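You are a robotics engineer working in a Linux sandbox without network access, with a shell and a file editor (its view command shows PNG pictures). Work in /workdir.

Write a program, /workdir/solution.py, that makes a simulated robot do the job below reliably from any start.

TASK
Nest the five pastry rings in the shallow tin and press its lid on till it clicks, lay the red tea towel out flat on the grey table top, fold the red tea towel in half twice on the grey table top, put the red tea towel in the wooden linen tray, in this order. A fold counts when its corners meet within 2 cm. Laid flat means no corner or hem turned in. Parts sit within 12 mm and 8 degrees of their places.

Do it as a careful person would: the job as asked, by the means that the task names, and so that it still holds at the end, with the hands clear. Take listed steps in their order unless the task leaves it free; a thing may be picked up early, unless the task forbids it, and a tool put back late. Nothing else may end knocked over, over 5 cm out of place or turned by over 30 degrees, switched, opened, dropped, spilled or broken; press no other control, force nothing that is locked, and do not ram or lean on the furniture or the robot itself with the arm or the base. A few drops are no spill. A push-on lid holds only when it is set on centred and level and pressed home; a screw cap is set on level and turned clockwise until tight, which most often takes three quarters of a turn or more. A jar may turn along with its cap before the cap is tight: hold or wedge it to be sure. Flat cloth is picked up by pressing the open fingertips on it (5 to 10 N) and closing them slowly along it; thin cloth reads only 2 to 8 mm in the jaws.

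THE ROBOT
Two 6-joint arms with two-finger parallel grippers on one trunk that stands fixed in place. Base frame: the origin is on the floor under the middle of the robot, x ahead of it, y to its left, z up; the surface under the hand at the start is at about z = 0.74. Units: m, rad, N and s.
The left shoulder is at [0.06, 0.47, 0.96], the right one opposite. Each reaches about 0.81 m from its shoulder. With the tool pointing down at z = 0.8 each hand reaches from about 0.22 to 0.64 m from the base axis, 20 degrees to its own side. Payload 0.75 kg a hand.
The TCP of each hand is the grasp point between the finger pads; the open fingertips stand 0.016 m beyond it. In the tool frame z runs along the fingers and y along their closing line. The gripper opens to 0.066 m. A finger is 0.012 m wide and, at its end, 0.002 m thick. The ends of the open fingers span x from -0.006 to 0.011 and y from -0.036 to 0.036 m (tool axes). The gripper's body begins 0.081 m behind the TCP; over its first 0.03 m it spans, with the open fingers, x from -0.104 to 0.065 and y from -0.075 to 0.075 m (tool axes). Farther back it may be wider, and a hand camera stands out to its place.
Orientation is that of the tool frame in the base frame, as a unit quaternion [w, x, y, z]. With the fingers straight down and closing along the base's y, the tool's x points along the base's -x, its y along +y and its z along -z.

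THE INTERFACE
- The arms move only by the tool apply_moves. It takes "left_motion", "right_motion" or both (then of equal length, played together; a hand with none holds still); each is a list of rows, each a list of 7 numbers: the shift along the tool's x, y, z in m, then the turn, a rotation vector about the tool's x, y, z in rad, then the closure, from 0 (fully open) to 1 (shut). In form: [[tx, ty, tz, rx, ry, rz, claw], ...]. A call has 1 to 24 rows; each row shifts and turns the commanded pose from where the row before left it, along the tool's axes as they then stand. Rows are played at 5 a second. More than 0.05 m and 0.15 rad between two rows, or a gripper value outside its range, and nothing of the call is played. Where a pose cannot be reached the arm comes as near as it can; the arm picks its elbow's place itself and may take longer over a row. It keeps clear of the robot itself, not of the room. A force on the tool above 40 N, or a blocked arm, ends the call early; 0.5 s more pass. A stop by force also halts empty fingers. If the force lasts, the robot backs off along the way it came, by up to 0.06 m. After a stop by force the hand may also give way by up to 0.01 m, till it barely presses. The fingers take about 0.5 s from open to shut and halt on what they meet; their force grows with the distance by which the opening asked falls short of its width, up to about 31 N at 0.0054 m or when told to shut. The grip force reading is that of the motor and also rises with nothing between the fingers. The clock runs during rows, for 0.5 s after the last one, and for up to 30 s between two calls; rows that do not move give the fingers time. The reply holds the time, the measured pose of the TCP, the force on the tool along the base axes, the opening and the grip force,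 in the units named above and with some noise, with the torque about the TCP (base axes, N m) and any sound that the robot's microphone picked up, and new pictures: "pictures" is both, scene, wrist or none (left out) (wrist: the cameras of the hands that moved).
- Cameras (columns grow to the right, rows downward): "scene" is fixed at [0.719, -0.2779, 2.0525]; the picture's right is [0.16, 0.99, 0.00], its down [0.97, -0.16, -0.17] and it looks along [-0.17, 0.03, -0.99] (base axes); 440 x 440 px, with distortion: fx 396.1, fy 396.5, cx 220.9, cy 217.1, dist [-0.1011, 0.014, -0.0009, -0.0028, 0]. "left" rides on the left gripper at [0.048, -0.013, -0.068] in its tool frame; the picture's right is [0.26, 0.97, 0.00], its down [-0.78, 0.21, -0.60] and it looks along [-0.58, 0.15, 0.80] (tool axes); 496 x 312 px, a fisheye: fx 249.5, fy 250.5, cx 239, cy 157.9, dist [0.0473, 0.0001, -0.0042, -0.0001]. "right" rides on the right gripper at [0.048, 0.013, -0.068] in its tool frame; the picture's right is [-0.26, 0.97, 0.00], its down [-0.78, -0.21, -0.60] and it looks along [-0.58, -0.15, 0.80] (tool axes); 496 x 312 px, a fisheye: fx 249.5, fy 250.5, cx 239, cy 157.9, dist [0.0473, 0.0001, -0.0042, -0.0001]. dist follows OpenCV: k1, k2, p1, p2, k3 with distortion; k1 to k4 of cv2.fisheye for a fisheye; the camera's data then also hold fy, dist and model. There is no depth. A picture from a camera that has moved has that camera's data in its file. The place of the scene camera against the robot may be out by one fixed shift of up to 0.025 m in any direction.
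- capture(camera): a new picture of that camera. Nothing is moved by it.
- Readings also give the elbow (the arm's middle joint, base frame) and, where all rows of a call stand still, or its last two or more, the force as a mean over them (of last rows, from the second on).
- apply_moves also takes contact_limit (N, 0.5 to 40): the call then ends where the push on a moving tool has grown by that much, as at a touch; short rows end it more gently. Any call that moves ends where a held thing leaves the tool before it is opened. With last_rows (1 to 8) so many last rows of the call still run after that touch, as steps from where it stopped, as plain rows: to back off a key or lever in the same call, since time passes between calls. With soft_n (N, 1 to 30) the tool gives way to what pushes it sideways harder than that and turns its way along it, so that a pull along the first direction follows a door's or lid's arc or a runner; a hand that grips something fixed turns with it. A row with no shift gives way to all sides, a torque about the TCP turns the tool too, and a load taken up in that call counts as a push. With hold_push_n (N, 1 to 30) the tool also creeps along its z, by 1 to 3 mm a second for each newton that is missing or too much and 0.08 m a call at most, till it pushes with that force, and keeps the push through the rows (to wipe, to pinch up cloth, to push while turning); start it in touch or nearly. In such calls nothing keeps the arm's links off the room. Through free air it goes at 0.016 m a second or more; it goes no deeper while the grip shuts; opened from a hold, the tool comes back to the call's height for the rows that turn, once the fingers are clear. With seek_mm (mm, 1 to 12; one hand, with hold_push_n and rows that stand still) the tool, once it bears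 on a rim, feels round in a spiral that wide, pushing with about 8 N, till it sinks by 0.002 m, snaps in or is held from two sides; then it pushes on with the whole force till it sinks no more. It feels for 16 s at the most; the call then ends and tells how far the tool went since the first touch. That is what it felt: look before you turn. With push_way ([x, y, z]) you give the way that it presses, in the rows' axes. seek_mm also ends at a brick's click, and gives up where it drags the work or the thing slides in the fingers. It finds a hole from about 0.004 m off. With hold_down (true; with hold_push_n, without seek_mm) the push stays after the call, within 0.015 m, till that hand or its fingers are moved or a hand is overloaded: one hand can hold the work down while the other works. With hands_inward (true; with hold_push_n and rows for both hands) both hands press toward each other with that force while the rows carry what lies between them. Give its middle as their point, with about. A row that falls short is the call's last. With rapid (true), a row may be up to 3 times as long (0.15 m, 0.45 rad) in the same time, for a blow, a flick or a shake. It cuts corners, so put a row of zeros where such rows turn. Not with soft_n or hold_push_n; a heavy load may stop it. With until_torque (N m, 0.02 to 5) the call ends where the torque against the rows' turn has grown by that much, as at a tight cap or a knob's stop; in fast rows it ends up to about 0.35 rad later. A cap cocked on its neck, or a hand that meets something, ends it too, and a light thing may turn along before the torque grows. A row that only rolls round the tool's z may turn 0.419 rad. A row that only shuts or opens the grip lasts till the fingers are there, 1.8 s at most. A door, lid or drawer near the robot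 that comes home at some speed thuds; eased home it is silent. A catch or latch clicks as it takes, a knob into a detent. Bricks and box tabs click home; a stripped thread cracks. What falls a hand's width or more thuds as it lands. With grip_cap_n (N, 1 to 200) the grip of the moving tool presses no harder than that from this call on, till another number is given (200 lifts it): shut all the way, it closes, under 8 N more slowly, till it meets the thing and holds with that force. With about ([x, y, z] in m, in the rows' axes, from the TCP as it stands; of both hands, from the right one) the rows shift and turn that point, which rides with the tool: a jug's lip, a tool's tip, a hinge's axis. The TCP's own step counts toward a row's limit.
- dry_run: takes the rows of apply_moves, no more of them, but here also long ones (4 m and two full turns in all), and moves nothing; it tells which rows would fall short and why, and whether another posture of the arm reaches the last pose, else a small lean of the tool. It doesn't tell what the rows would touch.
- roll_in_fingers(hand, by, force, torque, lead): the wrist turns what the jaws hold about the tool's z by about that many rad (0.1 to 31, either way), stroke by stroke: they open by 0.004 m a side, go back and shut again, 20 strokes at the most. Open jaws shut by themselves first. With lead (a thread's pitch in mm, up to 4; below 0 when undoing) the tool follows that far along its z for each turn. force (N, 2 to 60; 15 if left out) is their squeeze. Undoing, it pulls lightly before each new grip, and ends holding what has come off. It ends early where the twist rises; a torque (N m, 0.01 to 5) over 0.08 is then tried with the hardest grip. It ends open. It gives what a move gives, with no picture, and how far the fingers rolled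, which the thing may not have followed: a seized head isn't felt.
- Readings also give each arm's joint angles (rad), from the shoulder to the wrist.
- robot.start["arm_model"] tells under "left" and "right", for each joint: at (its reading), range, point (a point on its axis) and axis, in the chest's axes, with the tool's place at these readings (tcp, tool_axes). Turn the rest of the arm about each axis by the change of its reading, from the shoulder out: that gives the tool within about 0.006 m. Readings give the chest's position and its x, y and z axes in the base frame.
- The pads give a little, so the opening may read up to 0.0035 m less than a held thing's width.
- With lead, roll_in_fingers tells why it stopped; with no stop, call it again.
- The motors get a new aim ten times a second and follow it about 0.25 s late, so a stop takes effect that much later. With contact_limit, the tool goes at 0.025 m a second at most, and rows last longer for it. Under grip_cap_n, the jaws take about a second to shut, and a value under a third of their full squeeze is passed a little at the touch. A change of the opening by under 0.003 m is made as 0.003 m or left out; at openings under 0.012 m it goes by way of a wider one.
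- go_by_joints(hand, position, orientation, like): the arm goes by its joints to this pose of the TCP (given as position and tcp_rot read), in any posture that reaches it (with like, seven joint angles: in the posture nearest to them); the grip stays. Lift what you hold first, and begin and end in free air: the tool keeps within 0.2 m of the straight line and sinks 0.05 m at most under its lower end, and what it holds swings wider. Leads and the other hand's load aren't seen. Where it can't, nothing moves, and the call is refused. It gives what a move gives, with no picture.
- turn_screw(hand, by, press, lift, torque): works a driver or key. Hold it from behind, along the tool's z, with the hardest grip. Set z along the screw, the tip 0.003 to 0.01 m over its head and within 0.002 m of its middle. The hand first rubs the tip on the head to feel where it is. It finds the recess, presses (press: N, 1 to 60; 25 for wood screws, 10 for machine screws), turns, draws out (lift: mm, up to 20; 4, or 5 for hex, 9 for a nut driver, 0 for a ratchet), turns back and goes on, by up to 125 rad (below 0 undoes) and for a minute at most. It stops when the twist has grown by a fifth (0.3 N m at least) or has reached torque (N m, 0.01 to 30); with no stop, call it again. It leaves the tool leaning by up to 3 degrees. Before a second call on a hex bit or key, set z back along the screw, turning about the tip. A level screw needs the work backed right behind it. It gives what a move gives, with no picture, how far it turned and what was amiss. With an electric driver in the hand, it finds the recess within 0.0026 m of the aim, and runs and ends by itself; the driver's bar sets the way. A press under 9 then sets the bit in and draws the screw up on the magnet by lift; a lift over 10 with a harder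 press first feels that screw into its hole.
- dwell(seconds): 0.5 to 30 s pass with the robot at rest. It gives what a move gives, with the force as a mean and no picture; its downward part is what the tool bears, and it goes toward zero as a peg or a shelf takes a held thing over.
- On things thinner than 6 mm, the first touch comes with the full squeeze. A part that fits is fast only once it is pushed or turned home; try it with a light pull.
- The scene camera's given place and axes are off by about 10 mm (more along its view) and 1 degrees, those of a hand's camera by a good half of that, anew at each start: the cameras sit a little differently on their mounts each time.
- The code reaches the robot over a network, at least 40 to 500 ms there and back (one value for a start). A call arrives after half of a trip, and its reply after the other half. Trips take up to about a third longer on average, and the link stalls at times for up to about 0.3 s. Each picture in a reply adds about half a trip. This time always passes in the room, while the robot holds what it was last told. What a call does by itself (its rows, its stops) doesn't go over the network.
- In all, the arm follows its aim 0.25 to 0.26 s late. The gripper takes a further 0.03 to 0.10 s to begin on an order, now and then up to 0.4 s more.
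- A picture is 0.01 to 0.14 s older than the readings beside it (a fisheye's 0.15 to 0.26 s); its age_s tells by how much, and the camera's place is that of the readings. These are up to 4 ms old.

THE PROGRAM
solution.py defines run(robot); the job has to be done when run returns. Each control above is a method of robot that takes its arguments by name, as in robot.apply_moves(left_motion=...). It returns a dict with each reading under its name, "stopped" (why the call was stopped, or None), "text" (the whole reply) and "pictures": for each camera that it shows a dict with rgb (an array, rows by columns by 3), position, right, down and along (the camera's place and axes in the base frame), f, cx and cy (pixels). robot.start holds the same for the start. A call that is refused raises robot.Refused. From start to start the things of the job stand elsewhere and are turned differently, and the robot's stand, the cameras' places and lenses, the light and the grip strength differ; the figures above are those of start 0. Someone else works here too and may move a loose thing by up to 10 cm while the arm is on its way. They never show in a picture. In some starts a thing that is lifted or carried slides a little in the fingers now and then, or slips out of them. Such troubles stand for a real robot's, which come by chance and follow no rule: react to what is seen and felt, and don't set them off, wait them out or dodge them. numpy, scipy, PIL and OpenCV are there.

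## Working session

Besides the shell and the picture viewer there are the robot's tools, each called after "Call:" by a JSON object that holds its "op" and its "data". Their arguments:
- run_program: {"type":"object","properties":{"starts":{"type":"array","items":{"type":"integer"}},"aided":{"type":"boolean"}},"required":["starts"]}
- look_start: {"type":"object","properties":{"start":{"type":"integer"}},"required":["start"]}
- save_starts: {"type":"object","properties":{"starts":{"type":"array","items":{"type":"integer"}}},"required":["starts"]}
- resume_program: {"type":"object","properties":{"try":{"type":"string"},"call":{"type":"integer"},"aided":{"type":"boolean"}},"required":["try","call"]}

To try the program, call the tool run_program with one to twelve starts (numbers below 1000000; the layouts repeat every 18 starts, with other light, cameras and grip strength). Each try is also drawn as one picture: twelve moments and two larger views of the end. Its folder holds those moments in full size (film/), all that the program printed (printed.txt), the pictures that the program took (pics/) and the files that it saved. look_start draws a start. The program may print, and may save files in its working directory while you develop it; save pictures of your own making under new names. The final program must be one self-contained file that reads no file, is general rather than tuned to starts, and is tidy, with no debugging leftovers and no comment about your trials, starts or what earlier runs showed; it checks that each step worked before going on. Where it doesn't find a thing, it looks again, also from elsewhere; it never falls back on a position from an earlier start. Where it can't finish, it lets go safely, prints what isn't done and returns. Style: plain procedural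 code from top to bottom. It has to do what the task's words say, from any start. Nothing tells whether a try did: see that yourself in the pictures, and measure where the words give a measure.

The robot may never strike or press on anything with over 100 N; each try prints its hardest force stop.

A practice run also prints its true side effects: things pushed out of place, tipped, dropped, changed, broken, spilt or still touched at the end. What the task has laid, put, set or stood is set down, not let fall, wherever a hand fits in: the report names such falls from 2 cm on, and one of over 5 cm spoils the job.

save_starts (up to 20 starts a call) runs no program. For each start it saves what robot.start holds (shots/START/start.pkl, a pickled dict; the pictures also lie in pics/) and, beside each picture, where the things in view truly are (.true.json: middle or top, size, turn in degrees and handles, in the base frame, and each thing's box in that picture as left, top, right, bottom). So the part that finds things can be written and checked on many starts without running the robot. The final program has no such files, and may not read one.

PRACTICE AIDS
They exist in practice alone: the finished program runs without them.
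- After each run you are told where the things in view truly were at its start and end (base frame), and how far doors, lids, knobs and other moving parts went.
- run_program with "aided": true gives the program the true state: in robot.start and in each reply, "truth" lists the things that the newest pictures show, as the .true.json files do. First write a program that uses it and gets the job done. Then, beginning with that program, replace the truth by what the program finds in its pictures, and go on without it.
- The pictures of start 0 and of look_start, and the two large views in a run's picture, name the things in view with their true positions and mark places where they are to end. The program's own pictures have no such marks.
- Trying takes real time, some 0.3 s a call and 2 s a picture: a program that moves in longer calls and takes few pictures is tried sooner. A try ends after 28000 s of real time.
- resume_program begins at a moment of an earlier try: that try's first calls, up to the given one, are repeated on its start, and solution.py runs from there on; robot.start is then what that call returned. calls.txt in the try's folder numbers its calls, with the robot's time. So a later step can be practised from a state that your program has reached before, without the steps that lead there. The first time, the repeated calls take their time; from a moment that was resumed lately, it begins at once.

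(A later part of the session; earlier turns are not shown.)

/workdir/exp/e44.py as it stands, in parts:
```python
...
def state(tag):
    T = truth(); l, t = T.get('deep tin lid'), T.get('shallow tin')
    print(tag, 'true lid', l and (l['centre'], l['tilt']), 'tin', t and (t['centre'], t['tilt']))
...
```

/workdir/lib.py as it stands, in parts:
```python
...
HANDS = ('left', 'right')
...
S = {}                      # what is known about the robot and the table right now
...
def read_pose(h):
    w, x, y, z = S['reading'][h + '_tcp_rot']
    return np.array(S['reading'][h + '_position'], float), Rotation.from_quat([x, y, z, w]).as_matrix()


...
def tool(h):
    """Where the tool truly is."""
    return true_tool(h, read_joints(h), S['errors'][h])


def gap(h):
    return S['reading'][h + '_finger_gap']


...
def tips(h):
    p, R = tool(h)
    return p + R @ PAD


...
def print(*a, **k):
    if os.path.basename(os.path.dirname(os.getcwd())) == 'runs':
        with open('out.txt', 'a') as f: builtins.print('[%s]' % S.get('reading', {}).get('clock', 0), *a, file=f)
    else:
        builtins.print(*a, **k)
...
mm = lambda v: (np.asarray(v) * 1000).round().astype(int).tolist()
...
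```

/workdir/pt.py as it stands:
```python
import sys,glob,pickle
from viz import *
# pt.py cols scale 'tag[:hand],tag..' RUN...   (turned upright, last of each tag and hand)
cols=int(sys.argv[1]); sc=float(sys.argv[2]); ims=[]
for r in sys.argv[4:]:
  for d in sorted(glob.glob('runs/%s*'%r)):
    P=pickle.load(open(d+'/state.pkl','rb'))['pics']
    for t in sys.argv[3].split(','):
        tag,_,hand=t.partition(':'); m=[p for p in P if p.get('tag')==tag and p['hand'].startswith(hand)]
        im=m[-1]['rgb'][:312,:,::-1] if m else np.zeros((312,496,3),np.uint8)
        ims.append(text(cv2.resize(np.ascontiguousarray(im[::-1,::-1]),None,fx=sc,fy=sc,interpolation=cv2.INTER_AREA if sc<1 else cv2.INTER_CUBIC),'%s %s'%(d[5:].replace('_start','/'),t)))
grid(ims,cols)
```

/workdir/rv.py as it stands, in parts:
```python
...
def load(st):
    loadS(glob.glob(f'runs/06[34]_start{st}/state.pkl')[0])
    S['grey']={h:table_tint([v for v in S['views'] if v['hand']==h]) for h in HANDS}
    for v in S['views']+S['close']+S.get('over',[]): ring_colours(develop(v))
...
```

```bash
cd /workdir && cat > tl.py <<'E'
import pickle,sys
from lib import *
d='runs/'+sys.argv[1]; a,b=float(sys.argv[2]),float(sys.argv[3]); hs=[h for h in HANDS if len(sys.argv)<5 or h[0] in sys.argv[4]]
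st=pickle.load(open(d+'/state.pkl','rb')); log=pickle.load(open(d+'/log.pkl','rb')); S.update(st); S['reading']={}
for l in log:
    S['reading'].update(l['r']); t=S['reading'].get('clock',0)
    if l['control']!='capture' and a<t<b: print(t,' '.join('%s tip %s lead %s z %s F %s gap %.1f |'%(h[0],mm(tips(h)),mm(l['cmd'][h][0]-read_pose(h)[0]),tool(h)[1][:,2].round(2).tolist(),np.round(S['reading'][h+'_contact_force']).astype(int).tolist(),1000*gap(h)) for h in hs),(l['r'].get('stopped') or '')[:60],[k[:20] for k in l['r'] if 'reach' in k] or '')
E
python3 tl.py 121_start36 175 192 r; echo; sed -n '/RELEASED/,$p' runs/121_start38/out.txt | cut -c1-200 | head -12; python3 tl.py 121_start38 212 238; python3 pt.py 6 0.62 'flatten:right,fold 1:right,after 1:right' 121_start37 121_start40 121_start41 121_start43 121_start44 121_start45 121_start46 121_start47 121_start48 121_start51
```

```text
176.4 r tip [256, -345, 759] lead [-6, -4, -3] z [0.0, 0.0, -1.0] F [2, 0, 4] gap 2.3 |  
178.3 r tip [257, -345, 743] lead [-2, 0, -2] z [-0.24, -0.24, -0.94] F [-5, -4, 5] gap 2.3 |  
179.3 r tip [257, -344, 743] lead [-4, -3, 1] z [-0.23, -0.23, -0.95] F [5, 3, -3] gap 2.3 |  
180.7 r tip [256, -345, 742] lead [-14, -8, -7] z [-0.22, -0.23, -0.95] F [7, 4, 20] gap 2.3 |  
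181.8 r tip [251, -351, 746] lead [-20, -15, -5] z [-0.23, -0.24, -0.94] F [-2, 0, 8] gap 20.5 | stopped in row 3 (right hand): the force on the tool passed  
183.9 r tip [254, -345, 741] lead [-4, -4, 0] z [0.02, 0.01, -1.0] F [2, 4, 6] gap 35.5 |  
185.5 r tip [258, -343, 741] lead [1, -1, -1] z [-0.0, 0.0, -1.0] F [-6, -3, 8] gap 35.5 |  
187.4 r tip [241, -359, 742] lead [-10, -6, -2] z [-0.18, 0.2, -0.96] F [4, 3, 12] gap 36.1 |  
189.5 r tip [241, -358, 802] lead [3, 0, 4] z [-0.18, 0.2, -0.96] F [-2, 0, -5] gap 35.7 |  
190.4 r tip [242, -358, 802] lead [3, 0, 4] z [-0.18, 0.2, -0.96] F [1, 0, 1] gap 35.7 |  
191.3 r tip [241, -358, 802] lead [0, 0, 0] z [-0.18, 0.2, -0.96] F [1, 0, 3] gap 35.7 |  

[194.6] RELEASED towel [[0.202, 0.002, 0.741], [0.215, -0.341, 0.741], [0.712, -0.349, 0.741], [0.714, 0.002, 0.741]] open 1.0 top 0.752
[197.8] corners flatten {'left': ([0.2056, 0.0007, 0.743], -38, 0.93), 'right': ([0.2193, -0.3375, 0.743], 42, 0.94)}
[197.8] flatten A-D [-512, 0, 0] B-C [-497, 8, 0] C [712, -349, 741] D [714, 2, 741] top 0.752 open 1.0 spread 619
[211.0] corners flatten {'left': ([0.2455, 0.0026, 0.743], -40, 0.95), 'right': ([0.2494, -0.3337, 0.743], 40, 0.95)}
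[211.0] flatten A-D [-472, 1, 0] B-C [-469, 12, 0] C [713, -349, 741] D [714, 2, 741] top 0.762 open 0.93 spread 588
[226.3] a move fell short: stopped in row 6 (right hand): the held thing left the tool; the commanded pose is now the measured one
[227.9] a move fell short: stopped in row 6 (right hand): the force on the tool passed its limit at 46 N (the readings are from after the stop); the commanded pose is now the measured one
[236.9] corners flatten {'left': ([0.2445, 0.0006, 0.743], -42, 0.86), 'right': ([0.2362, -0.2981, 0.743], 6, 0.68)}
[236.9] flatten A-D [-467, 0, 0] B-C [-451, 40, 0] C [713, -349, 741] D [714, 2, 741] top 0.762 open 0.95 spread 583
[236.9] Error ne 1683, in grip_corners
    elif scrape({h: pinching_pose(h, at_height(tip, CLOTH_TOP) + (width / 2 - 0.004) * level(way), way, facing[h] + 45 * SIDE[h])
                    ~~~~~~~~~~~~~^^^^^^^^^^^^^^^^^^^^^^^^^^^^^^^^^^^^^^^^^^^^^^^^^^^^^^^^^^^^^^^^^^^^^^^^^^^^^^^^^^^^^^^^^^^^^^^^
214.3 l tip [262, -13, 787] lead [-1, 5, -6] z [-0.22, -0.27, -0.94] F [0, -1, 3] gap 54.1 | r tip [268, -318, 787] lead [-5, -4, -3] z [-0.16, 0.2, -0.97] F [1, 1, 4] gap 54.1 |  
215.7 l tip [263, -11, 767] lead [0, 5, -6] z [-0.22, -0.27, -0.94] F [0, -2, 3] gap 54.1 | r tip [268, -319, 768] lead [-5, -5, -3] z [-0.16, 0.2, -0.97] F [1, 1, 3] gap 54.1 |  
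217.3 l tip [264, -13, 744] lead [-3, -2, -2] z [-0.21, -0.26, -0.94] F [-4, 9, 3] gap 54.1 | r tip [271, -316, 744] lead [0, -4, -2] z [-0.16, 0.2, -0.97] F [-6, -1, 7] gap 53.8 |  
218.6 l tip [263, -12, 742] lead [0, 7, -4] z [-0.21, -0.28, -0.94] F [5, -10, 1] gap 54.2 | r tip [266, -319, 744] lead [-3, -5, 1] z [-0.16, 0.21, -0.97] F [4, 4, -3] gap 54.1 |  
220.0 l tip [263, -12, 742] lead [-4, 14, -20] z [-0.21, -0.3, -0.93] F [1, -2, 14] gap 54.1 | r tip [266, -319, 744] lead [-11, -10, -8] z [-0.15, 0.22, -0.96] F [2, 1, 22] gap 53.8 |  
220.8 l tip [264, -12, 744] lead [-4, 14, -22] z [-0.17, -0.33, -0.93] F [1, -4, 18] gap 54.2 | r tip [266, -320, 745] lead [-11, -11, -9] z [-0.11, 0.25, -0.96] F [3, 1, 32] gap 53.6 |  
221.6 l tip [264, -11, 744] lead [-5, 13, -21] z [-0.25, -0.27, -0.93] F [-2, 7, 17] gap 53.8 | r tip [267, -321, 745] lead [-12, -7, -9] z [-0.18, 0.2, -0.96] F [-2, -2, 25] gap 54.1 |  
222.4 l tip [264, -11, 742] lead [-4, 13, -20] z [-0.22, -0.29, -0.93] F [2, -5, 14] gap 53.6 | r tip [267, -321, 744] lead [-12, -8, -8] z [-0.17, 0.21, -0.96] F [1, -1, 23] gap 53.4 |  
223.2 l tip [264, -11, 742] lead [-4, 13, -20] z [-0.21, -0.29, -0.93] F [2, -5, 13] gap 53.8 | r tip [267, -321, 744] lead [-12, -8, -8] z [-0.15, 0.22, -0.96] F [5, 2, 26] gap 53.8 |  
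224.1 l tip [264, -11, 743] lead [-4, 13, -20] z [-0.21, -0.3, -0.93] F [2, -3, 15] gap 53.9 | r tip [267, -321, 744] lead [-12, -8, -8] z [-0.14, 0.22, -0.96] F [5, -1, 26] gap 53.8 |  
226.3 l tip [268, -17, 742] lead [2, 11, -21] z [-0.21, -0.3, -0.93] F [-1, 2, 1] gap 34.1 | r tip [269, -318, 744] lead [-4, -3, -8] z [-0.15, 0.23, -0.96] F [0, 0, 2] gap 31.7 | stopped in row 6 (right hand): the held thing left the tool; 
227.9 l tip [276, -24, 742] lead [4, 10, -21] z [-0.19, -0.31, -0.93] F [-1, 0, 0] gap 11.4 | r tip [279, -310, 744] lead [-2, -1, -8] z [-0.12, 0.25, -0.96] F [-4, -3, 24] gap 9.9 | stopped in row 6 (right hand): the force on the tool passed  
229.9 l tip [276, -25, 743] lead [-1, 1, -1] z [-0.19, -0.32, -0.93] F [3, -6, -1] gap 50.2 | r tip [278, -312, 745] lead [1, 2, -1] z [-0.13, 0.23, -0.96] F [-1, 0, 2] gap 50.2 |  
231.9 l tip [278, -24, 828] lead [3, -5, 13] z [-0.18, -0.32, -0.93] F [1, 0, -4] gap 50.4 | r tip [274, -315, 825] lead [7, 3, 5] z [-0.15, 0.22, -0.96] F [-1, -2, -5] gap 50.2 |  
232.8 l tip [277, -22, 823] lead [3, -7, 17] z [-0.18, -0.31, -0.93] F [1, 0, 2] gap 50.4 | r tip [275, -315, 825] lead [6, 3, 5] z [-0.15, 0.21, -0.97] F [-1, 1, -5] gap 50.2 |  
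233.7 l tip [277, -22, 822] lead [1, -2, 5] z [-0.19, -0.31, -0.93] F [1, 0, 3] gap 50.4 | r tip [274, -316, 824] lead [7, 4, 5] z [-0.15, 0.21, -0.96] F [1, 0, 4] gap 50.2 |  
236.9 l tip [254, -13, 825] lead [-1, -5, 10] z [-0.43, 0.02, -0.9] F [-8, 14, 1] gap 65.9 | r tip [255, -318, 834] lead [4, 4, 3] z [-0.43, -0.02, -0.9] F [-5, -4, 1] gap 65.9 |  
```

View /workdir/v/a.png

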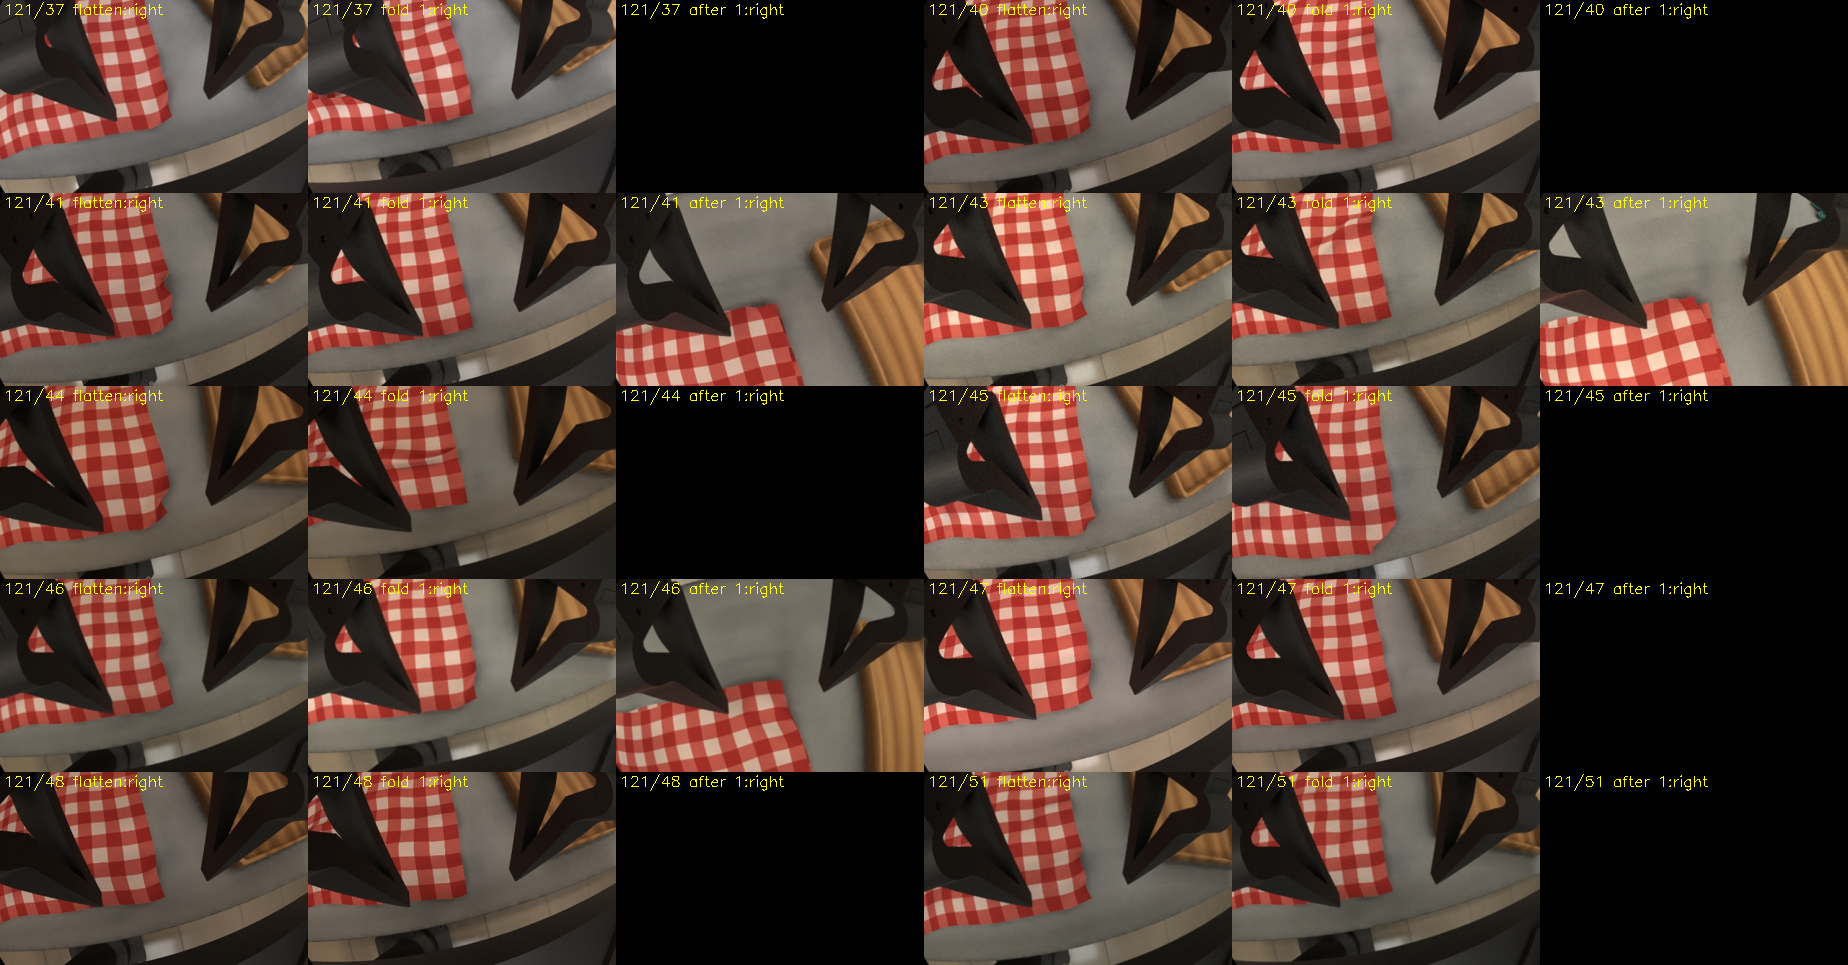

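```bash
cd /workdir; wc -l src/*.py exp/dev.py; cat build.sh; cat src/70_cloth.py
```

```text
   163 src/10_base.py
   185 src/20_motion.py
   113 src/30_camera.py
   141 src/40_calib.py
    67 src/45_table.py
   232 src/50_round.py
   472 src/60_nest.py
   377 src/70_cloth.py
   135 src/80_towel.py
   180 src/85_fold.py
   132 exp/dev.py
  2197 total
#!/bin/bash
# build.sh [exp main]  -> solution.py
cd /workdir
if [ -n "$1" ]; then cat $(ls src/[0-8]*.py) exp/dev.py "$@" > solution.py; else cat src/*.py > solution.py; fi
cat $(ls src/[0-8]*.py) exp/dev.py > lib.py
python3 -m py_compile solution.py


# ---------------------------------------------------------------- seeing the towel

TOWEL = np.array([0.51, 0.35])
CHECK = 0.039               # one red and one white stripe of its print
CLOTH_TOP = TABLE + 0.003


def cloth_pixels(view, points, step):
    """For points of a level plane: whether this picture shows them, and whether it shows the towel there."""
    uv = project(view, points)
    t, light = sample(view['tint'], uv), np.exp(sample(view['shade'], uv)[..., 1]) - 25
    redness = cv2.GaussianBlur(t[..., 0] + 0.6 * t[..., 1], (0, 0), 0.0008 / step)
    seen = sample(view['free'], uv) > 0.99
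    red = cv2.morphologyEx(((redness > 0.33) & seen & (t[..., 1] > -0.45)).astype(np.uint8), cv2.MORPH_OPEN, disc(1))
    near = seen & (cv2.dilate(red, disc(int(0.022 / step))) > 0)
    grey = near & (np.abs(redness) < 0.04)
    table = np.percentile(light[grey], 60) if grey.any() else 0
    pale = near & (redness > 0.05) & (t[..., 1] > -0.17) & (light > 1.06 * table)
    cloth = cv2.morphologyEx(((red > 0) | pale).astype(np.uint8), cv2.MORPH_CLOSE, disc(int(0.004 / step)))
    cloth = cv2.morphologyEx(ndimage.binary_fill_holes(cloth).astype(np.uint8), cv2.MORPH_OPEN, disc(int(0.002 / step)))
    dark = cv2.dilate(((light < 0.45 * table) & (cloth == 0)).astype(np.uint8), disc(2))
    return seen & (dark == 0), cloth


def chart(views, low, high, z=CLOTH_TOP, step=0.001):
    """A map of a level plane: 1 on the towel, 0 off it and 0.5 where no picture tells."""
    points = plane(low, high, z, step)
    total, weights = 0.5e-9, 1e-9
    for view in views:
        seen, cloth = cloth_pixels(view, points, step)
        ray = view['place'] - points
        weight = seen * (ray[..., 2] / norm(ray) ** 3) ** 2
        total, weights = total + weight * cloth, weights + weight
    return dict(points=points, step=step, cloth=(total / weights).astype(np.float32))


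def on_chart(plan, points):
    return sample(plan['cloth'], ((points[..., :2] - plan['points'][0, 0, :2]) / plan['step'])[..., ::-1], 0.5)


def find_corner(plan, guess, inward, radius=0.04):
    """The towel's corner near this place that opens about this way: its tip, its middle heading and a score."""
    plan = dict(plan, cloth=cv2.GaussianBlur(plan['cloth'], (0, 0), 0.0015 / plan['step']))
    along = np.arange(0.004, 0.05, 0.003)[:, None]

    def score(tip, first, last):
        total = 0
        for way, side in ((first, 90), (last, -90)):
            hem = tip[..., None, :] + along * level(way)
            for offset in (0.003, 0.012, -0.003, -0.012):
                total = total + np.sign(offset) * on_chart(plan, hem + offset * level(way + side)).mean(-1) / 4
        return total

    tips = plane(guess - radius, guess + radius, plan['points'][0, 0, 2], 0.003).reshape(-1, 3)
    ways = inward + np.arange(-48, 49, 8)
    scores = np.array([score(tips, way - 45, way + 45) for way in ways])
    i, j = np.unravel_index(scores.argmax(), scores.shape)
    start = np.r_[1000 * tips[j, :2], ways[i] - 45, ways[i] + 45]
    fit = minimize(lambda x: 2e-4 * (x[3] - x[2] - 90) ** 2 - score(at_height(x / 1000, 0), x[2], x[3]), start,
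                   method='Nelder-Mead', options=dict(initial_simplex=np.r_[[start], start + 3 * np.eye(4)], xatol=0.1))
    keep_chart(plan, [(at_height(fit.x / 1000, tips[0, 2]), fit.x[2:].mean(), -fit.fun)])  # dev
    return at_height(fit.x / 1000, tips[0, 2]), fit.x[2:].mean(), -fit.fun


def match_print(view, guess, inward, choices, radius):
    """The corner whose checks fit the picture best: its misfit, its tip and its first stripes.
    choices: for both hems, anticlockwise, whether the first stripe along the other one is red (0) or white (0.5)."""
    step, size = 0.001, 0.06
    points = plane(guess - radius - size, guess + radius + size + step / 2, guess[2], step)
    pixels = project(view, points)
    seen = (sample(view['free'], pixels) > 0.99).astype(np.float32)
    red = np.clip(sample(view['tint'][..., 0] + 0.6 * view['tint'][..., 1], pixels) / 0.5, 0, 1.4)
    patch = plane((-size, -size), (size + step / 2,) * 2, 0, step)
    best = (np.inf,)
    for way in inward + np.arange(-12, 13, 3):
        u, v = (patch @ level(way + side) for side in (-45, 45))
        window = ((np.minimum(u, v) > -0.015) & (np.maximum(u, 0) + np.maximum(v, 0) < size) & (norm(patch) < size))
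        for stripes in choices:
            a, b = ((w / CHECK + first) % 1 < 0.5 for w, first in zip((u, v), stripes))
            model = (0.2 + 0.8 * (a | b) + 0.4 * (a & b)) * (np.minimum(u, v) > 0)
            model = cv2.GaussianBlur(model.astype(np.float32), (0, 0), 1)
            misfit = sum(cv2.matchTemplate(seen * image, window.astype(np.float32) * kernel, cv2.TM_CCORR)
                         for image, kernel in ((red ** 2 - 0.15, 1), (red, -2 * model), (1, model ** 2)))
            misfit = 0.15 + misfit / window.sum()
            i, j = np.unravel_index(misfit.argmin(), misfit.shape)
            if misfit[i, j] < best[0]:
                best = (misfit[i, j], points[i + len(patch) // 2, j + len(patch) // 2], stripes)
    return best


def towel_outline(plan):
    """The points of the largest patch of towel on a map."""
    labels, count = ndimage.label(plan['cloth'] > 0.6)
    sizes = np.bincount(labels.ravel())[1:]
    if not count or sizes.max() * plan['step'] ** 2 < 0.01:
        raise Trouble('the towel was not found')
    return plan['points'][labels == 1 + sizes.argmax()]


def outermost(points, way):
    return points[np.argmax(points @ level(way))]


def find_back(views):
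    """How far ahead the table top is clear: up to the first shadow and edge that run across it."""
    points = plane((0.66, -0.32), (0.86, 0.04), TABLE, 0.002)
    shade = mosaic(views, points, lambda view: view['shade'][..., 2])
    edges = np.median(np.abs(shade[4:] - shade[:-4]) * (shade[4:] * shade[:-4] > 0), axis=1)
    return points[2 + np.argmax(np.r_[edges[:-1] > 0.045, True]), 0, 0] + 0.018


# ---------------------------------------------------------------- handling cloth

PAD = np.array([PAD_X, 0.0, TIP])       # the middle between the fingertips, in the tool's axes
REST = {'left': (np.array([0.30, 0.24, 0.97]), hand_axes(-40)), 'right': (np.array([0.30, -0.40, 0.97]), hand_axes(20))}


def tips(h):
    p, R = tool(h)
    return p + R @ PAD


def posed(point, R):
    """The tool pose with the fingertips at this point."""
    return point - R @ PAD, R


def leaning(h, point, yaws, toward, lean, tilt=0):
    """The tool pose with the fingertips at this point and swung toward a heading, in the first of the yaws that suits.
    Across that, the hand has as nearly this tilt as the arm allows."""
    R = rot(np.radians(lean) * np.cross(level(toward), UP))
    return handiest(h, [(abs(more) / 20 + abs(yaw - yaws[0]) / 8, posed(point, R @ hand_axes(yaw, tilt + more)), [])
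                        for more in range(-40, 50, 5) for yaw in yaws])


def reaching(h, point, yaw, room=0.1):
    """The tool pose with the fingertips at this point and this heading, leaning no more than the joints' room needs."""
    outward, best = level(heading(point - shoulder(h))), (-np.inf, None)
    near = norm((point - shoulder(h))[:2]) < 0.6 and point[0] < 0.3
    for tilt in np.radians(np.arange(0, 112, 2)):
        z = np.sin(tilt) * (level(180) if near and point[2] < 0.9 else outward) - np.cos(tilt) * UP
        y = unit(np.cross(level(yaw), z))
        R = np.array([np.cross(y, z), y, z]).T
        best = max(best, (slack(h, point - R @ PAD, R), (point - R @ PAD, R)), key=lambda choice: choice[0])
        if best[0] > room:
            break
    return best[1]


def rest_hand(h):
    fly(h, REST[h], 0.9, claw=0)


def overhead_pose(h, point, distance, yaw):
    """A pose from which the hand's camera sees a point as nearly from straight above as the arm allows."""
    choices = []
    for turn in (0, -20, 20, -40, 40):
        for tilt in range(-25, 41, 5):
            R = hand_axes(yaw + turn, tilt)
            choices.append((abs(turn) / 40 + (tilt + 25) / 20, (viewing(h, point, R, distance), R), []))
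    return handiest(h, choices)


def look_from(poses):
    reply = fly_both(poses, 0.83, claw=0, rest=2, pictures='wrist')
    return {h: look(h, reply) for h in poses}


def corner_in(view, guess, inward, z=CLOTH_TOP):
    S['charted'] = view  # dev
    return find_corner(chart([view], guess - 0.11, guess + 0.11, z), guess, inward)


def see_corners(guesses):
    """Each hand looks closely at a corner, given as (place, heading inward, heading of the hand)."""
    S['close up'] = look_from({h: overhead_pose(h, place + 0.02 * level(inward), 0.19, yaw)
                               for h, (place, inward, yaw) in guesses.items()})
    keep(S.get('tag'), S['close up'].values())  # dev
    return {h: corner_in(S['close up'][h], place, inward, place[2]) for h, (place, inward, _) in guesses.items()}


def bear_down(poses, force):
    """Lower the aims below these poses until each tool bears so many newtons more than in free air.
    The soft joints would let the fingertips slide away from the shoulder, so the aims also come in."""
    aims, lowering = {h: p.copy() for h, (p, R) in poses.items()}, list(poses)
    for _ in range(10):
        travel({h: [(aims[h], poses[h][1])] for h in lowering}, speed=0.07)
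        for h in list(lowering):
            missing = min(force + 3.5 - S['reading'][h + '_contact_force'][2], 8)
            outward = at_height(aims[h] - shoulder(h), 0)
            if missing < 1.5 or h in S['adrift']:
                lowering.remove(h)
            else:
                astray = at_height(tips(h) - poses[h][0] - poses[h][1] @ PAD, 0)
                aims[h] = aims[h] - 0.6 * astray - missing * (0.0006 * unit(outward) + (0.0002 + 0.003 * outward @ outward) * UP)
        if not lowering:
            break
    return aims


def slide(strokes, force=5):
    """Press the shut fingertips on the cloth and draw it along the table, each hand from a start to an end."""
    ways = {h: [reaching(h, start + t * (end - start), 0) for t in (0.0, 0.5, 1.0)] for h, (start, end) in strokes.items()}
    fly_both({h: (way[0][0] + 0.03 * UP, way[0][1]) for h, way in ways.items()}, 0.81, claw=1)
    aims = bear_down({h: way[0] for h, way in ways.items()}, force)
    travel({h: [(p + aims[h] - way[0][0], R) for p, R in way[1:]] for h, way in ways.items()}, speed=0.08)
    travel({h: [(tool(h)[0] + 0.04 * UP, tool(h)[1])] for h in ways})


def work_jaws(hands, widths):
    """Take the fingers through these openings, one a row. The hands stir a little so that no row waits."""
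    stirs = [0.001 * (k % 2) * UP for k in range(len(widths))][::-1]
    play({h: [(S['command'][h][0] + stir, S['command'][h][1]) for stir in stirs] for h in hands},
         {h: [claw_for(w) for w in widths] for h in hands})


def squeeze(hands):
    """Fingers that halt early on cloth are opened a little and shut again until they hold it firmly."""
    for _ in range(3):
        weak = [h for h in hands if S['reading'][h + '_grip_force'] < 14]
        if not weak:
            break
        work_jaws(weak, [max(0.0035, *(gap(h) + 0.0005 for h in weak))] * 2)
        work_jaws(weak, [0.0] * 2)


def has_cloth(h):
    return 0.0008 < gap(h) < 0.012


def pinching_pose(h, point, inward, side):
    """The fingertips round this point, closing along a heading; the hand leans along the ridge if it has to."""
    choices = []
    for tilt in range(-40, 46, 5):
        p, R = posed(point, hand_axes(inward + side, tilt))
        choices.append((abs(tilt) / 20, (p, R), [p - 0.012 * UP, p - [0.02, 0, 0]]))
    return handiest(h, choices)


def fingertips(h, inward):
    """The ends of the outer and the inner finger."""
    across = tool(h)[1][:, 1] * np.sign(tool(h)[1][:, 1] @ inward) * (gap(h) / 2 + 0.001)
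    return tips(h) - across, tips(h) + across


def rocked(pose, inward, angle):
    """A pose turned about its fingertips; a positive angle lowers the outer finger."""
    R = rot(angle * np.cross(inward, UP)) @ pose[1]
    return pose[0] + (pose[1] - R) @ PAD, R


def set_fingers(poses, inward, width, force):
    """Press the open fingertips down so that both bear. Returns by how much the inner one stands higher."""
    def rock(angles):
        play({h: [rocked(S['command'][h], inward[h], angle)] for h, angle in angles.items()})
        return {h: np.array(fingertips(h, inward[h]))[:, 2] for h in poses}

    fly_both({h: (p + 0.045 * UP, R) for h, (p, R) in poses.items()}, 0.81, claw=claw_for(width))
    settle_both({h: (p + 0.025 * UP, R) for h, (p, R) in poses.items()})
    bear_down(poses, force)
    on_outer = rock({h: 0.06 for h in poses})
    heights = rock({h: -0.12 for h in poses})
    steps = {h: heights[h][1] - on_outer[h][0] for h in poses}
    for _ in range(4):
        misses = {h: (steps[h] + 0.0002 + heights[h][0] - heights[h][1]) / (width + 0.002) for h in poses}
        if max(np.abs(list(misses.values()))) < 0.005:
            break
        heights = rock(misses)
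    return steps


def scrape(poses, inward, width):
    """Pinch up all layers at an edge: the inner finger pins them, the outer one pushes their hems along the table.
    Returns whether every hand holds cloth."""
    steps = set_fingers(poses, inward, width, 7)
    pins = {h: fingertips(h, inward[h])[1] for h in poses}
    start, lead = dict(S['command']), {h: 0.003 * inward[h] for h in poses}
    widths = np.linspace(width, 0.012, 11)
    for first in (1, 6):
        paths = {}
        for h in poses:
            step = np.clip(steps[h], 0.0, 0.005)
            paths[h] = [rocked((start[h][0] + lead[h] + inward[h] * (width - w) / 2, start[h][1]), inward[h],
                               step / (max(w, 0.016) + 0.002) - step / (width + 0.002)) for w in widths[first:first + 5]]
            paths[h].append((paths[h][-1][0] - 0.001 * UP, paths[h][-1][1]))
        if 'force' in str(play(paths, {h: [claw_for(w) for w in widths[first - 1:first + 5]] for h in poses})['stopped']):
            return False
        for h in poses:
            lead[h] = lead[h] + 0.7 * ((pins[h] - fingertips(h, inward[h])[1]) @ inward[h]) * inward[h]
    play({h: [path[-2], path[-1]] for h, path in paths.items()}, {h: [1, 1] for h in poses})
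    squeeze(poses)
    S['adrift'].clear()
    travel({h: [posed(tips(h) + 0.025 * UP, R)] for h, (p, R) in poses.items()}, speed=0.08)
    print('scraped', mm(list(steps.values())), [(h, gap(h), S['reading'][h + '_grip_force']) for h in poses])  # dev
    return all(has_cloth(h) for h in poses)


def grip_corners(guesses, facing):
    """Both hands pinch up a near corner across its diagonal. Returns the corners as they lay."""
    width = 0.054
    for nearest in (0.232, 0.222, 0.215, 0.215, 0.215, 0.215):
        found = see_corners(guesses)
        print('corners', S.get('tag'), seen(found)); pairs(S.get('tag'))  # dev
        guesses = {h: (at_height(tip, guesses[h][0][2]), *guesses[h][1:]) for h, (tip, _, _) in found.items()}
        too_near = {h: tip + 0.05 * level(way) for h, (tip, way, _) in found.items() if tip[0] < nearest}
        if too_near:
            slide({h: (start, start + [0.255 - found[h][0][0], 0, 0]) for h, start in too_near.items()})
        elif scrape({h: pinching_pose(h, at_height(tip, CLOTH_TOP) + (width / 2 - 0.004) * level(way), way, facing[h] + 45 * SIDE[h])
                     for h, (tip, way, _) in found.items()}, {h: level(way) for h, (_, way, _) in found.items()}, width):
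            S['facing'] = facing
            return {h: tip for h, (tip, _, _) in found.items()}
        else:
            release()
    raise Trouble('a corner of the towel could not be pinched up')


def turn_on_table(middle, goal, turn, radius):
    """Two fingertips press the folded towel and turn it (degrees) while its middle slides to a goal."""
    def pose(h, t):
        across = 105 + (t - 0.5) * turn
        place = at_height(middle + [1 - (1 - t) ** 2, t ** 3, 0] * (goal - middle), CLOTH_TOP)
        return reaching(h, place + SIDE[h] * (radius + min(0.002, 0.01 * t)) * level(across), across - 100 + 20 * SIDE[h])

    fly_both({h: (pose(h, 0)[0] + 0.04 * UP, pose(h, 0)[1]) for h in HANDS}, 0.81, claw=1)
    stages = np.linspace(0, 1, int(abs(turn) / 35) + 2)
    for first, last in zip(stages, stages[1:]):
        ways = {h: [pose(h, t) for t in np.linspace(first, last, 5)] for h in HANDS}
        aims = bear_down({h: way[0] for h, way in ways.items()}, 6)
        travel({h: [(p + aims[h] - way[0][0], R) for p, R in way[1:]] for h, way in ways.items()}, speed=0.08)
    travel({h: [(tool(h)[0] + 0.04 * UP, tool(h)[1])] for h in HANDS})


def holding_poses(marks, half, room):
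    """Poses of both hands that hold an edge, for marks (x, y, z and the heading across the edge) of its middle."""
    return {h: [reaching(h, np.array(middle) + half * level(ahead + 90 * SIDE[h]), ahead + S['facing'][h], room)
                for *middle, ahead in marks] for h in HANDS}


def check_hold():
    if not all(has_cloth(h) for h in HANDS):
        raise Trouble('the towel slipped out of the fingers')


def carry(marks, half, room=0.1, **options):
    """Take the edge that both hands hold through these marks, the hands ending twice half apart."""
    across = tips('left') - tips('right')
    marks = np.array([[*(tips('left') + tips('right')) / 2, heading(across) - 90], *marks])
    dense = np.concatenate([np.linspace(a, b, int(max(norm(b[:3] - a[:3]) / 0.04, abs(b[3] - a[3]) / 15)) + 2)[1:]
                            for a, b in zip(marks, marks[1:])])
    travel(holding_poses(dense, half, room), **{'speed': 0.2, **options})
    check_hold()


def sweep(marks, half, room):
    """Take the held edge through these marks quickly, one a row."""
    paths = {}
    for h, poses in holding_poses(marks, half, room).items():
        q = [read_joints(h)] + [joints_for(h, *pose) for pose in poses]
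        paths[h] = [forward(h, b + friction_lead(h, b, (b - a) / 0.01)) for a, b in zip(q, q[1:])]
    play(paths, rapid=True)


def open_outward(outward, width):
    """Open the jaws by the outer fingers alone while the inner ones stay. Returns the poses that this leads to."""
    across = {h: tool(h)[1][:, 1] * np.sign(tool(h)[1][:, 1] @ way) for h, way in outward.items()}
    ends = {h: (tool(h)[0] + width / 2 * across[h], tool(h)[1]) for h in outward}
    widths = np.linspace(0, width, 6)[1:]
    play({h: [(S['command'][h][0] + w / 2 * across[h], S['command'][h][1]) for w in widths] for h in outward},
         {h: [claw_for(w) for w in (*widths[1:], width)] for h in outward})
    return ends


def release(hands=HANDS):
    jaws({h: 0.05 for h in hands}, rows=3)
    travel({h: [(tool(h)[0] + 0.08 * UP, tool(h)[1])] for h in hands}, speed=0.12)
```

```bash
cd /workdir; cat src/80_towel.py
```

```text
# ---------------------------------------------------------------- spreading the towel

HALF_GRIP = 0.146           # half the distance of the hands that hold a short edge by its corners


def table_views(places, distance=0.33):
    return [look_from({'right': overhead_pose('right', at_height(place, TABLE), distance, yaw)})['right']
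            for *place, yaw in places]


def find_tray():
    for shift in (0.0, 0.06):
        views = table_views([(0.42, -0.58, 0), (0.52 - shift, -0.42 - shift, 10), (0.33 + shift, -0.36 - shift, 10)])
        tray = find_slab(TRAY, views, (0.1, -0.9), (0.8, -0.05))
        if tray:
            print('tray', tray[:2])  # dev
            return tray
    raise Trouble('the linen tray was not found')


def draw_tray(tray, distance):
    """Draw the tray so far to the left (or, below 0, to the right) with the fingertips inside its leading wall."""
    middle, yaw, _ = tray
    way = level(yaw + 90) * np.sign(level(yaw + 90)[1] * distance)
    start = at_height(middle + (TRAY[1] / 2 - 0.025) * way, TABLE + 0.017)
    end = start + 0.017 * way + [0, distance, 0]
    first, last = (reaching('right', point, 0) for point in (start, end))
    fly('right', first, 0.84, claw=1)
    travel({'right': [reaching('right', start + 0.017 * way, 0), last]}, speed=0.06)
    travel({'right': [(last[0] - 0.008 * way, last[1]), (last[0] - 0.008 * way + 0.07 * UP, last[1])]}, speed=0.1)


def clear_lane():
    """Choose where the towel is to lie, beside the board, and draw the tray out of the way. Returns by how much."""
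    left = min(*slab_corners(S['board'])[:, 1], S['things']['tin'][0][1] - 0.036, 0.11)
    S['lane'] = left - 0.03 - TOWEL[1] / 2
    home = tray = find_tray()
    for _ in range(3):
        overlap = slab_corners(tray)[:, 1].max() - (S['lane'] - TOWEL[1] / 2 - 0.045)
        if overlap < 0:
            return home[0][1] - tray[0][1]
        draw_tray(tray, -overlap - 0.014)
        tray = find_tray()
    raise Trouble('the tray would not move aside')


def survey_lane():
    y = S['lane']
    views = table_views([(0.32, y + 0.08, 10), (0.62, y + 0.1, 30), (0.64, y - 0.1, 10), (0.36, y - 0.08, 0)], 0.3)
    S['charted'] = views  # dev
    return views, chart(views, (0.16, y - 0.3), (0.84, y + 0.26), step=0.002)


def draw_out_corners(corners):
    """Draw the two near corners of the crumpled towel apart so that they lie flat."""
    for h in ('right', 'left'):
        tip, inward, _ = see_corners({h: (corners[h], -45 * SIDE[h], 0)})[h]
        corners[h] = np.array([0.248, S['lane'] + 0.16 * SIDE[h], CLOTH_TOP])
        slide({h: (tip + 0.022 * level(inward), corners[h] + 0.022 * level(inward))})
        if h == 'right':
            move(h, *overhead_pose(h, corners[h], 0.19, 0))


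def swing_out(near):
    """Swing the hanging towel away from the robot, and draw it back until it lies flat with its near edge here."""
    y, far, room = S['lane'], near + 0.40, 0.5
    while slack('left', *reaching('left', np.array([far, y + HALF_GRIP, TABLE + 0.49]), 45, room)) < 0.14:
        far -= 0.005
    carry([(0.32, y, TABLE + 0.15, 0)], HALF_GRIP)
    carry([(far - 0.28, y, TABLE + 0.51, 0)], HALF_GRIP, room, rest=20)
    stroke = [(0.19, 0.51), (0.095, 0.505), (0.008, 0.495), (0.0, 0.49), (0.003, 0.47), (0.02, 0.41), (0.06, 0.34), (0.11, 0.28)]
    sweep([(far - back, y, TABLE + z, 0) for back, z in stroke], HALF_GRIP, room)
    towel_truth('swung far %.3f' % far)  # dev
    carry([(near + 0.13, y, TABLE + 0.13, 0), (near + 0.045, y, TABLE + 0.05, 0), (near + 0.03, y, TABLE + 0.03, 0),
           (near + 0.04, y, TABLE + 0.02, 0)], HALF_GRIP, speed=0.12)


def lay_near_corners(near):
    """Let go of the held corners and press them out flat. The right one is soft and tends to stand on its tip,
    so the inner finger first pins the cloth beside it and draws that in."""
    width = 0.036

    def pose(h, out, lean=0, opening=width):
        outward, angle = level(135 * SIDE[h]), np.radians(lean)
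        pin = np.array([near + 0.04, S['lane'] + SIDE[h] * HALF_GRIP, TABLE + 0.002]) + out * outward
        return leaning(h, pin + opening / 2 * (np.cos(angle) * outward + np.sin(angle) * UP), [45 * SIDE[h]], 135 * SIDE[h], lean)

    pinning = pose('right', 0, 20, 0)
    press = bear_down({'right': pinning}, 4)['right'] - pinning[0]
    towel_truth('pinned')  # dev
    open_outward({h: level(135 * SIDE[h]) for h in HANDS}, width)
    towel_truth('opened')  # dev
    travel({'right': [(p + press, R) for p, R in (pose('right', -0.022, 20), pose('right', -0.022))]}, speed=0.06)
    towel_truth('stroked'); print([(mm(tips(h)), S['reading'][h + '_contact_force'][2]) for h in HANDS])  # dev
    starts = {'left': pose('left', -0.004), 'right': pose('right', -0.022)}
    aims = bear_down(starts, 4)
    travel({h: [(aims[h] + (pose(h, 0.006)[0] - p), pose(h, 0.006)[1])] for h, (p, R) in starts.items()}, speed=0.06)
    towel_truth('drawn out'); print([(mm(tips(h)), S['reading'][h + '_contact_force'][2]) for h in HANDS])  # dev
    travel({h: [(tool(h)[0] + 0.06 * UP, tool(h)[1])] for h in HANDS}, speed=0.1)


def measure_flat(plan):
    """The four corners of the towel, from the near left one round, and whether it lies flat between them."""
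    outline = towel_outline(plan)
    found = [find_corner(plan, outermost(outline, way + 180), way, 0.03) for way in (-45, 45, 135, -135)]
    corners = np.array([tip for tip, _, _ in found])
    sides = norm(corners - np.roll(corners, -1, axis=0))
    filled = [on_chart(plan, tip + np.array([[0.011], [0.015]]) * level(way)).min() for tip, way, _ in found]
    area = len(outline) * plan['step'] ** 2 / TOWEL.prod()
    print('flat?', corners[:, :2].round(3).tolist(), 'sides', sides.round(3), 'filled', np.round(filled, 2), 'area %.2f' % area, 'scores', np.round([f[2] for f in found], 2))  # dev
    return corners, bool(np.all(sides > TOWEL[[1, 0, 1, 0]] - 0.025) and min(filled) > 0.4 and area > 0.94)


def spread_towel():
    """Lay the towel out flat. Returns its corners."""
    S['tag'] = 'flatten'  # dev
    views, plan = survey_lane()
    near = np.clip(find_back(views) - TOWEL[0] - 0.035, 0.215, 0.25)
    for _ in range(3):
        outline = towel_outline(plan)
        corners = {h: outermost(outline, 135 * SIDE[h]) for h in HANDS}
        if norm(corners['left'] - corners['right']) < 0.28:
            draw_out_corners(corners)
        grip_corners({h: (corners[h], -45 * SIDE[h], 0) for h in HANDS}, {'left': 45, 'right': -45})
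        swing_out(near)
        lay_near_corners(near)
        rest_hand('left')
        _, plan = survey_lane()
        towel_truth('flat near %.3f' % near)  # dev
        corners, flat = measure_flat(plan)
        if flat:
            return corners
    raise Trouble('the towel would not lie flat')
```

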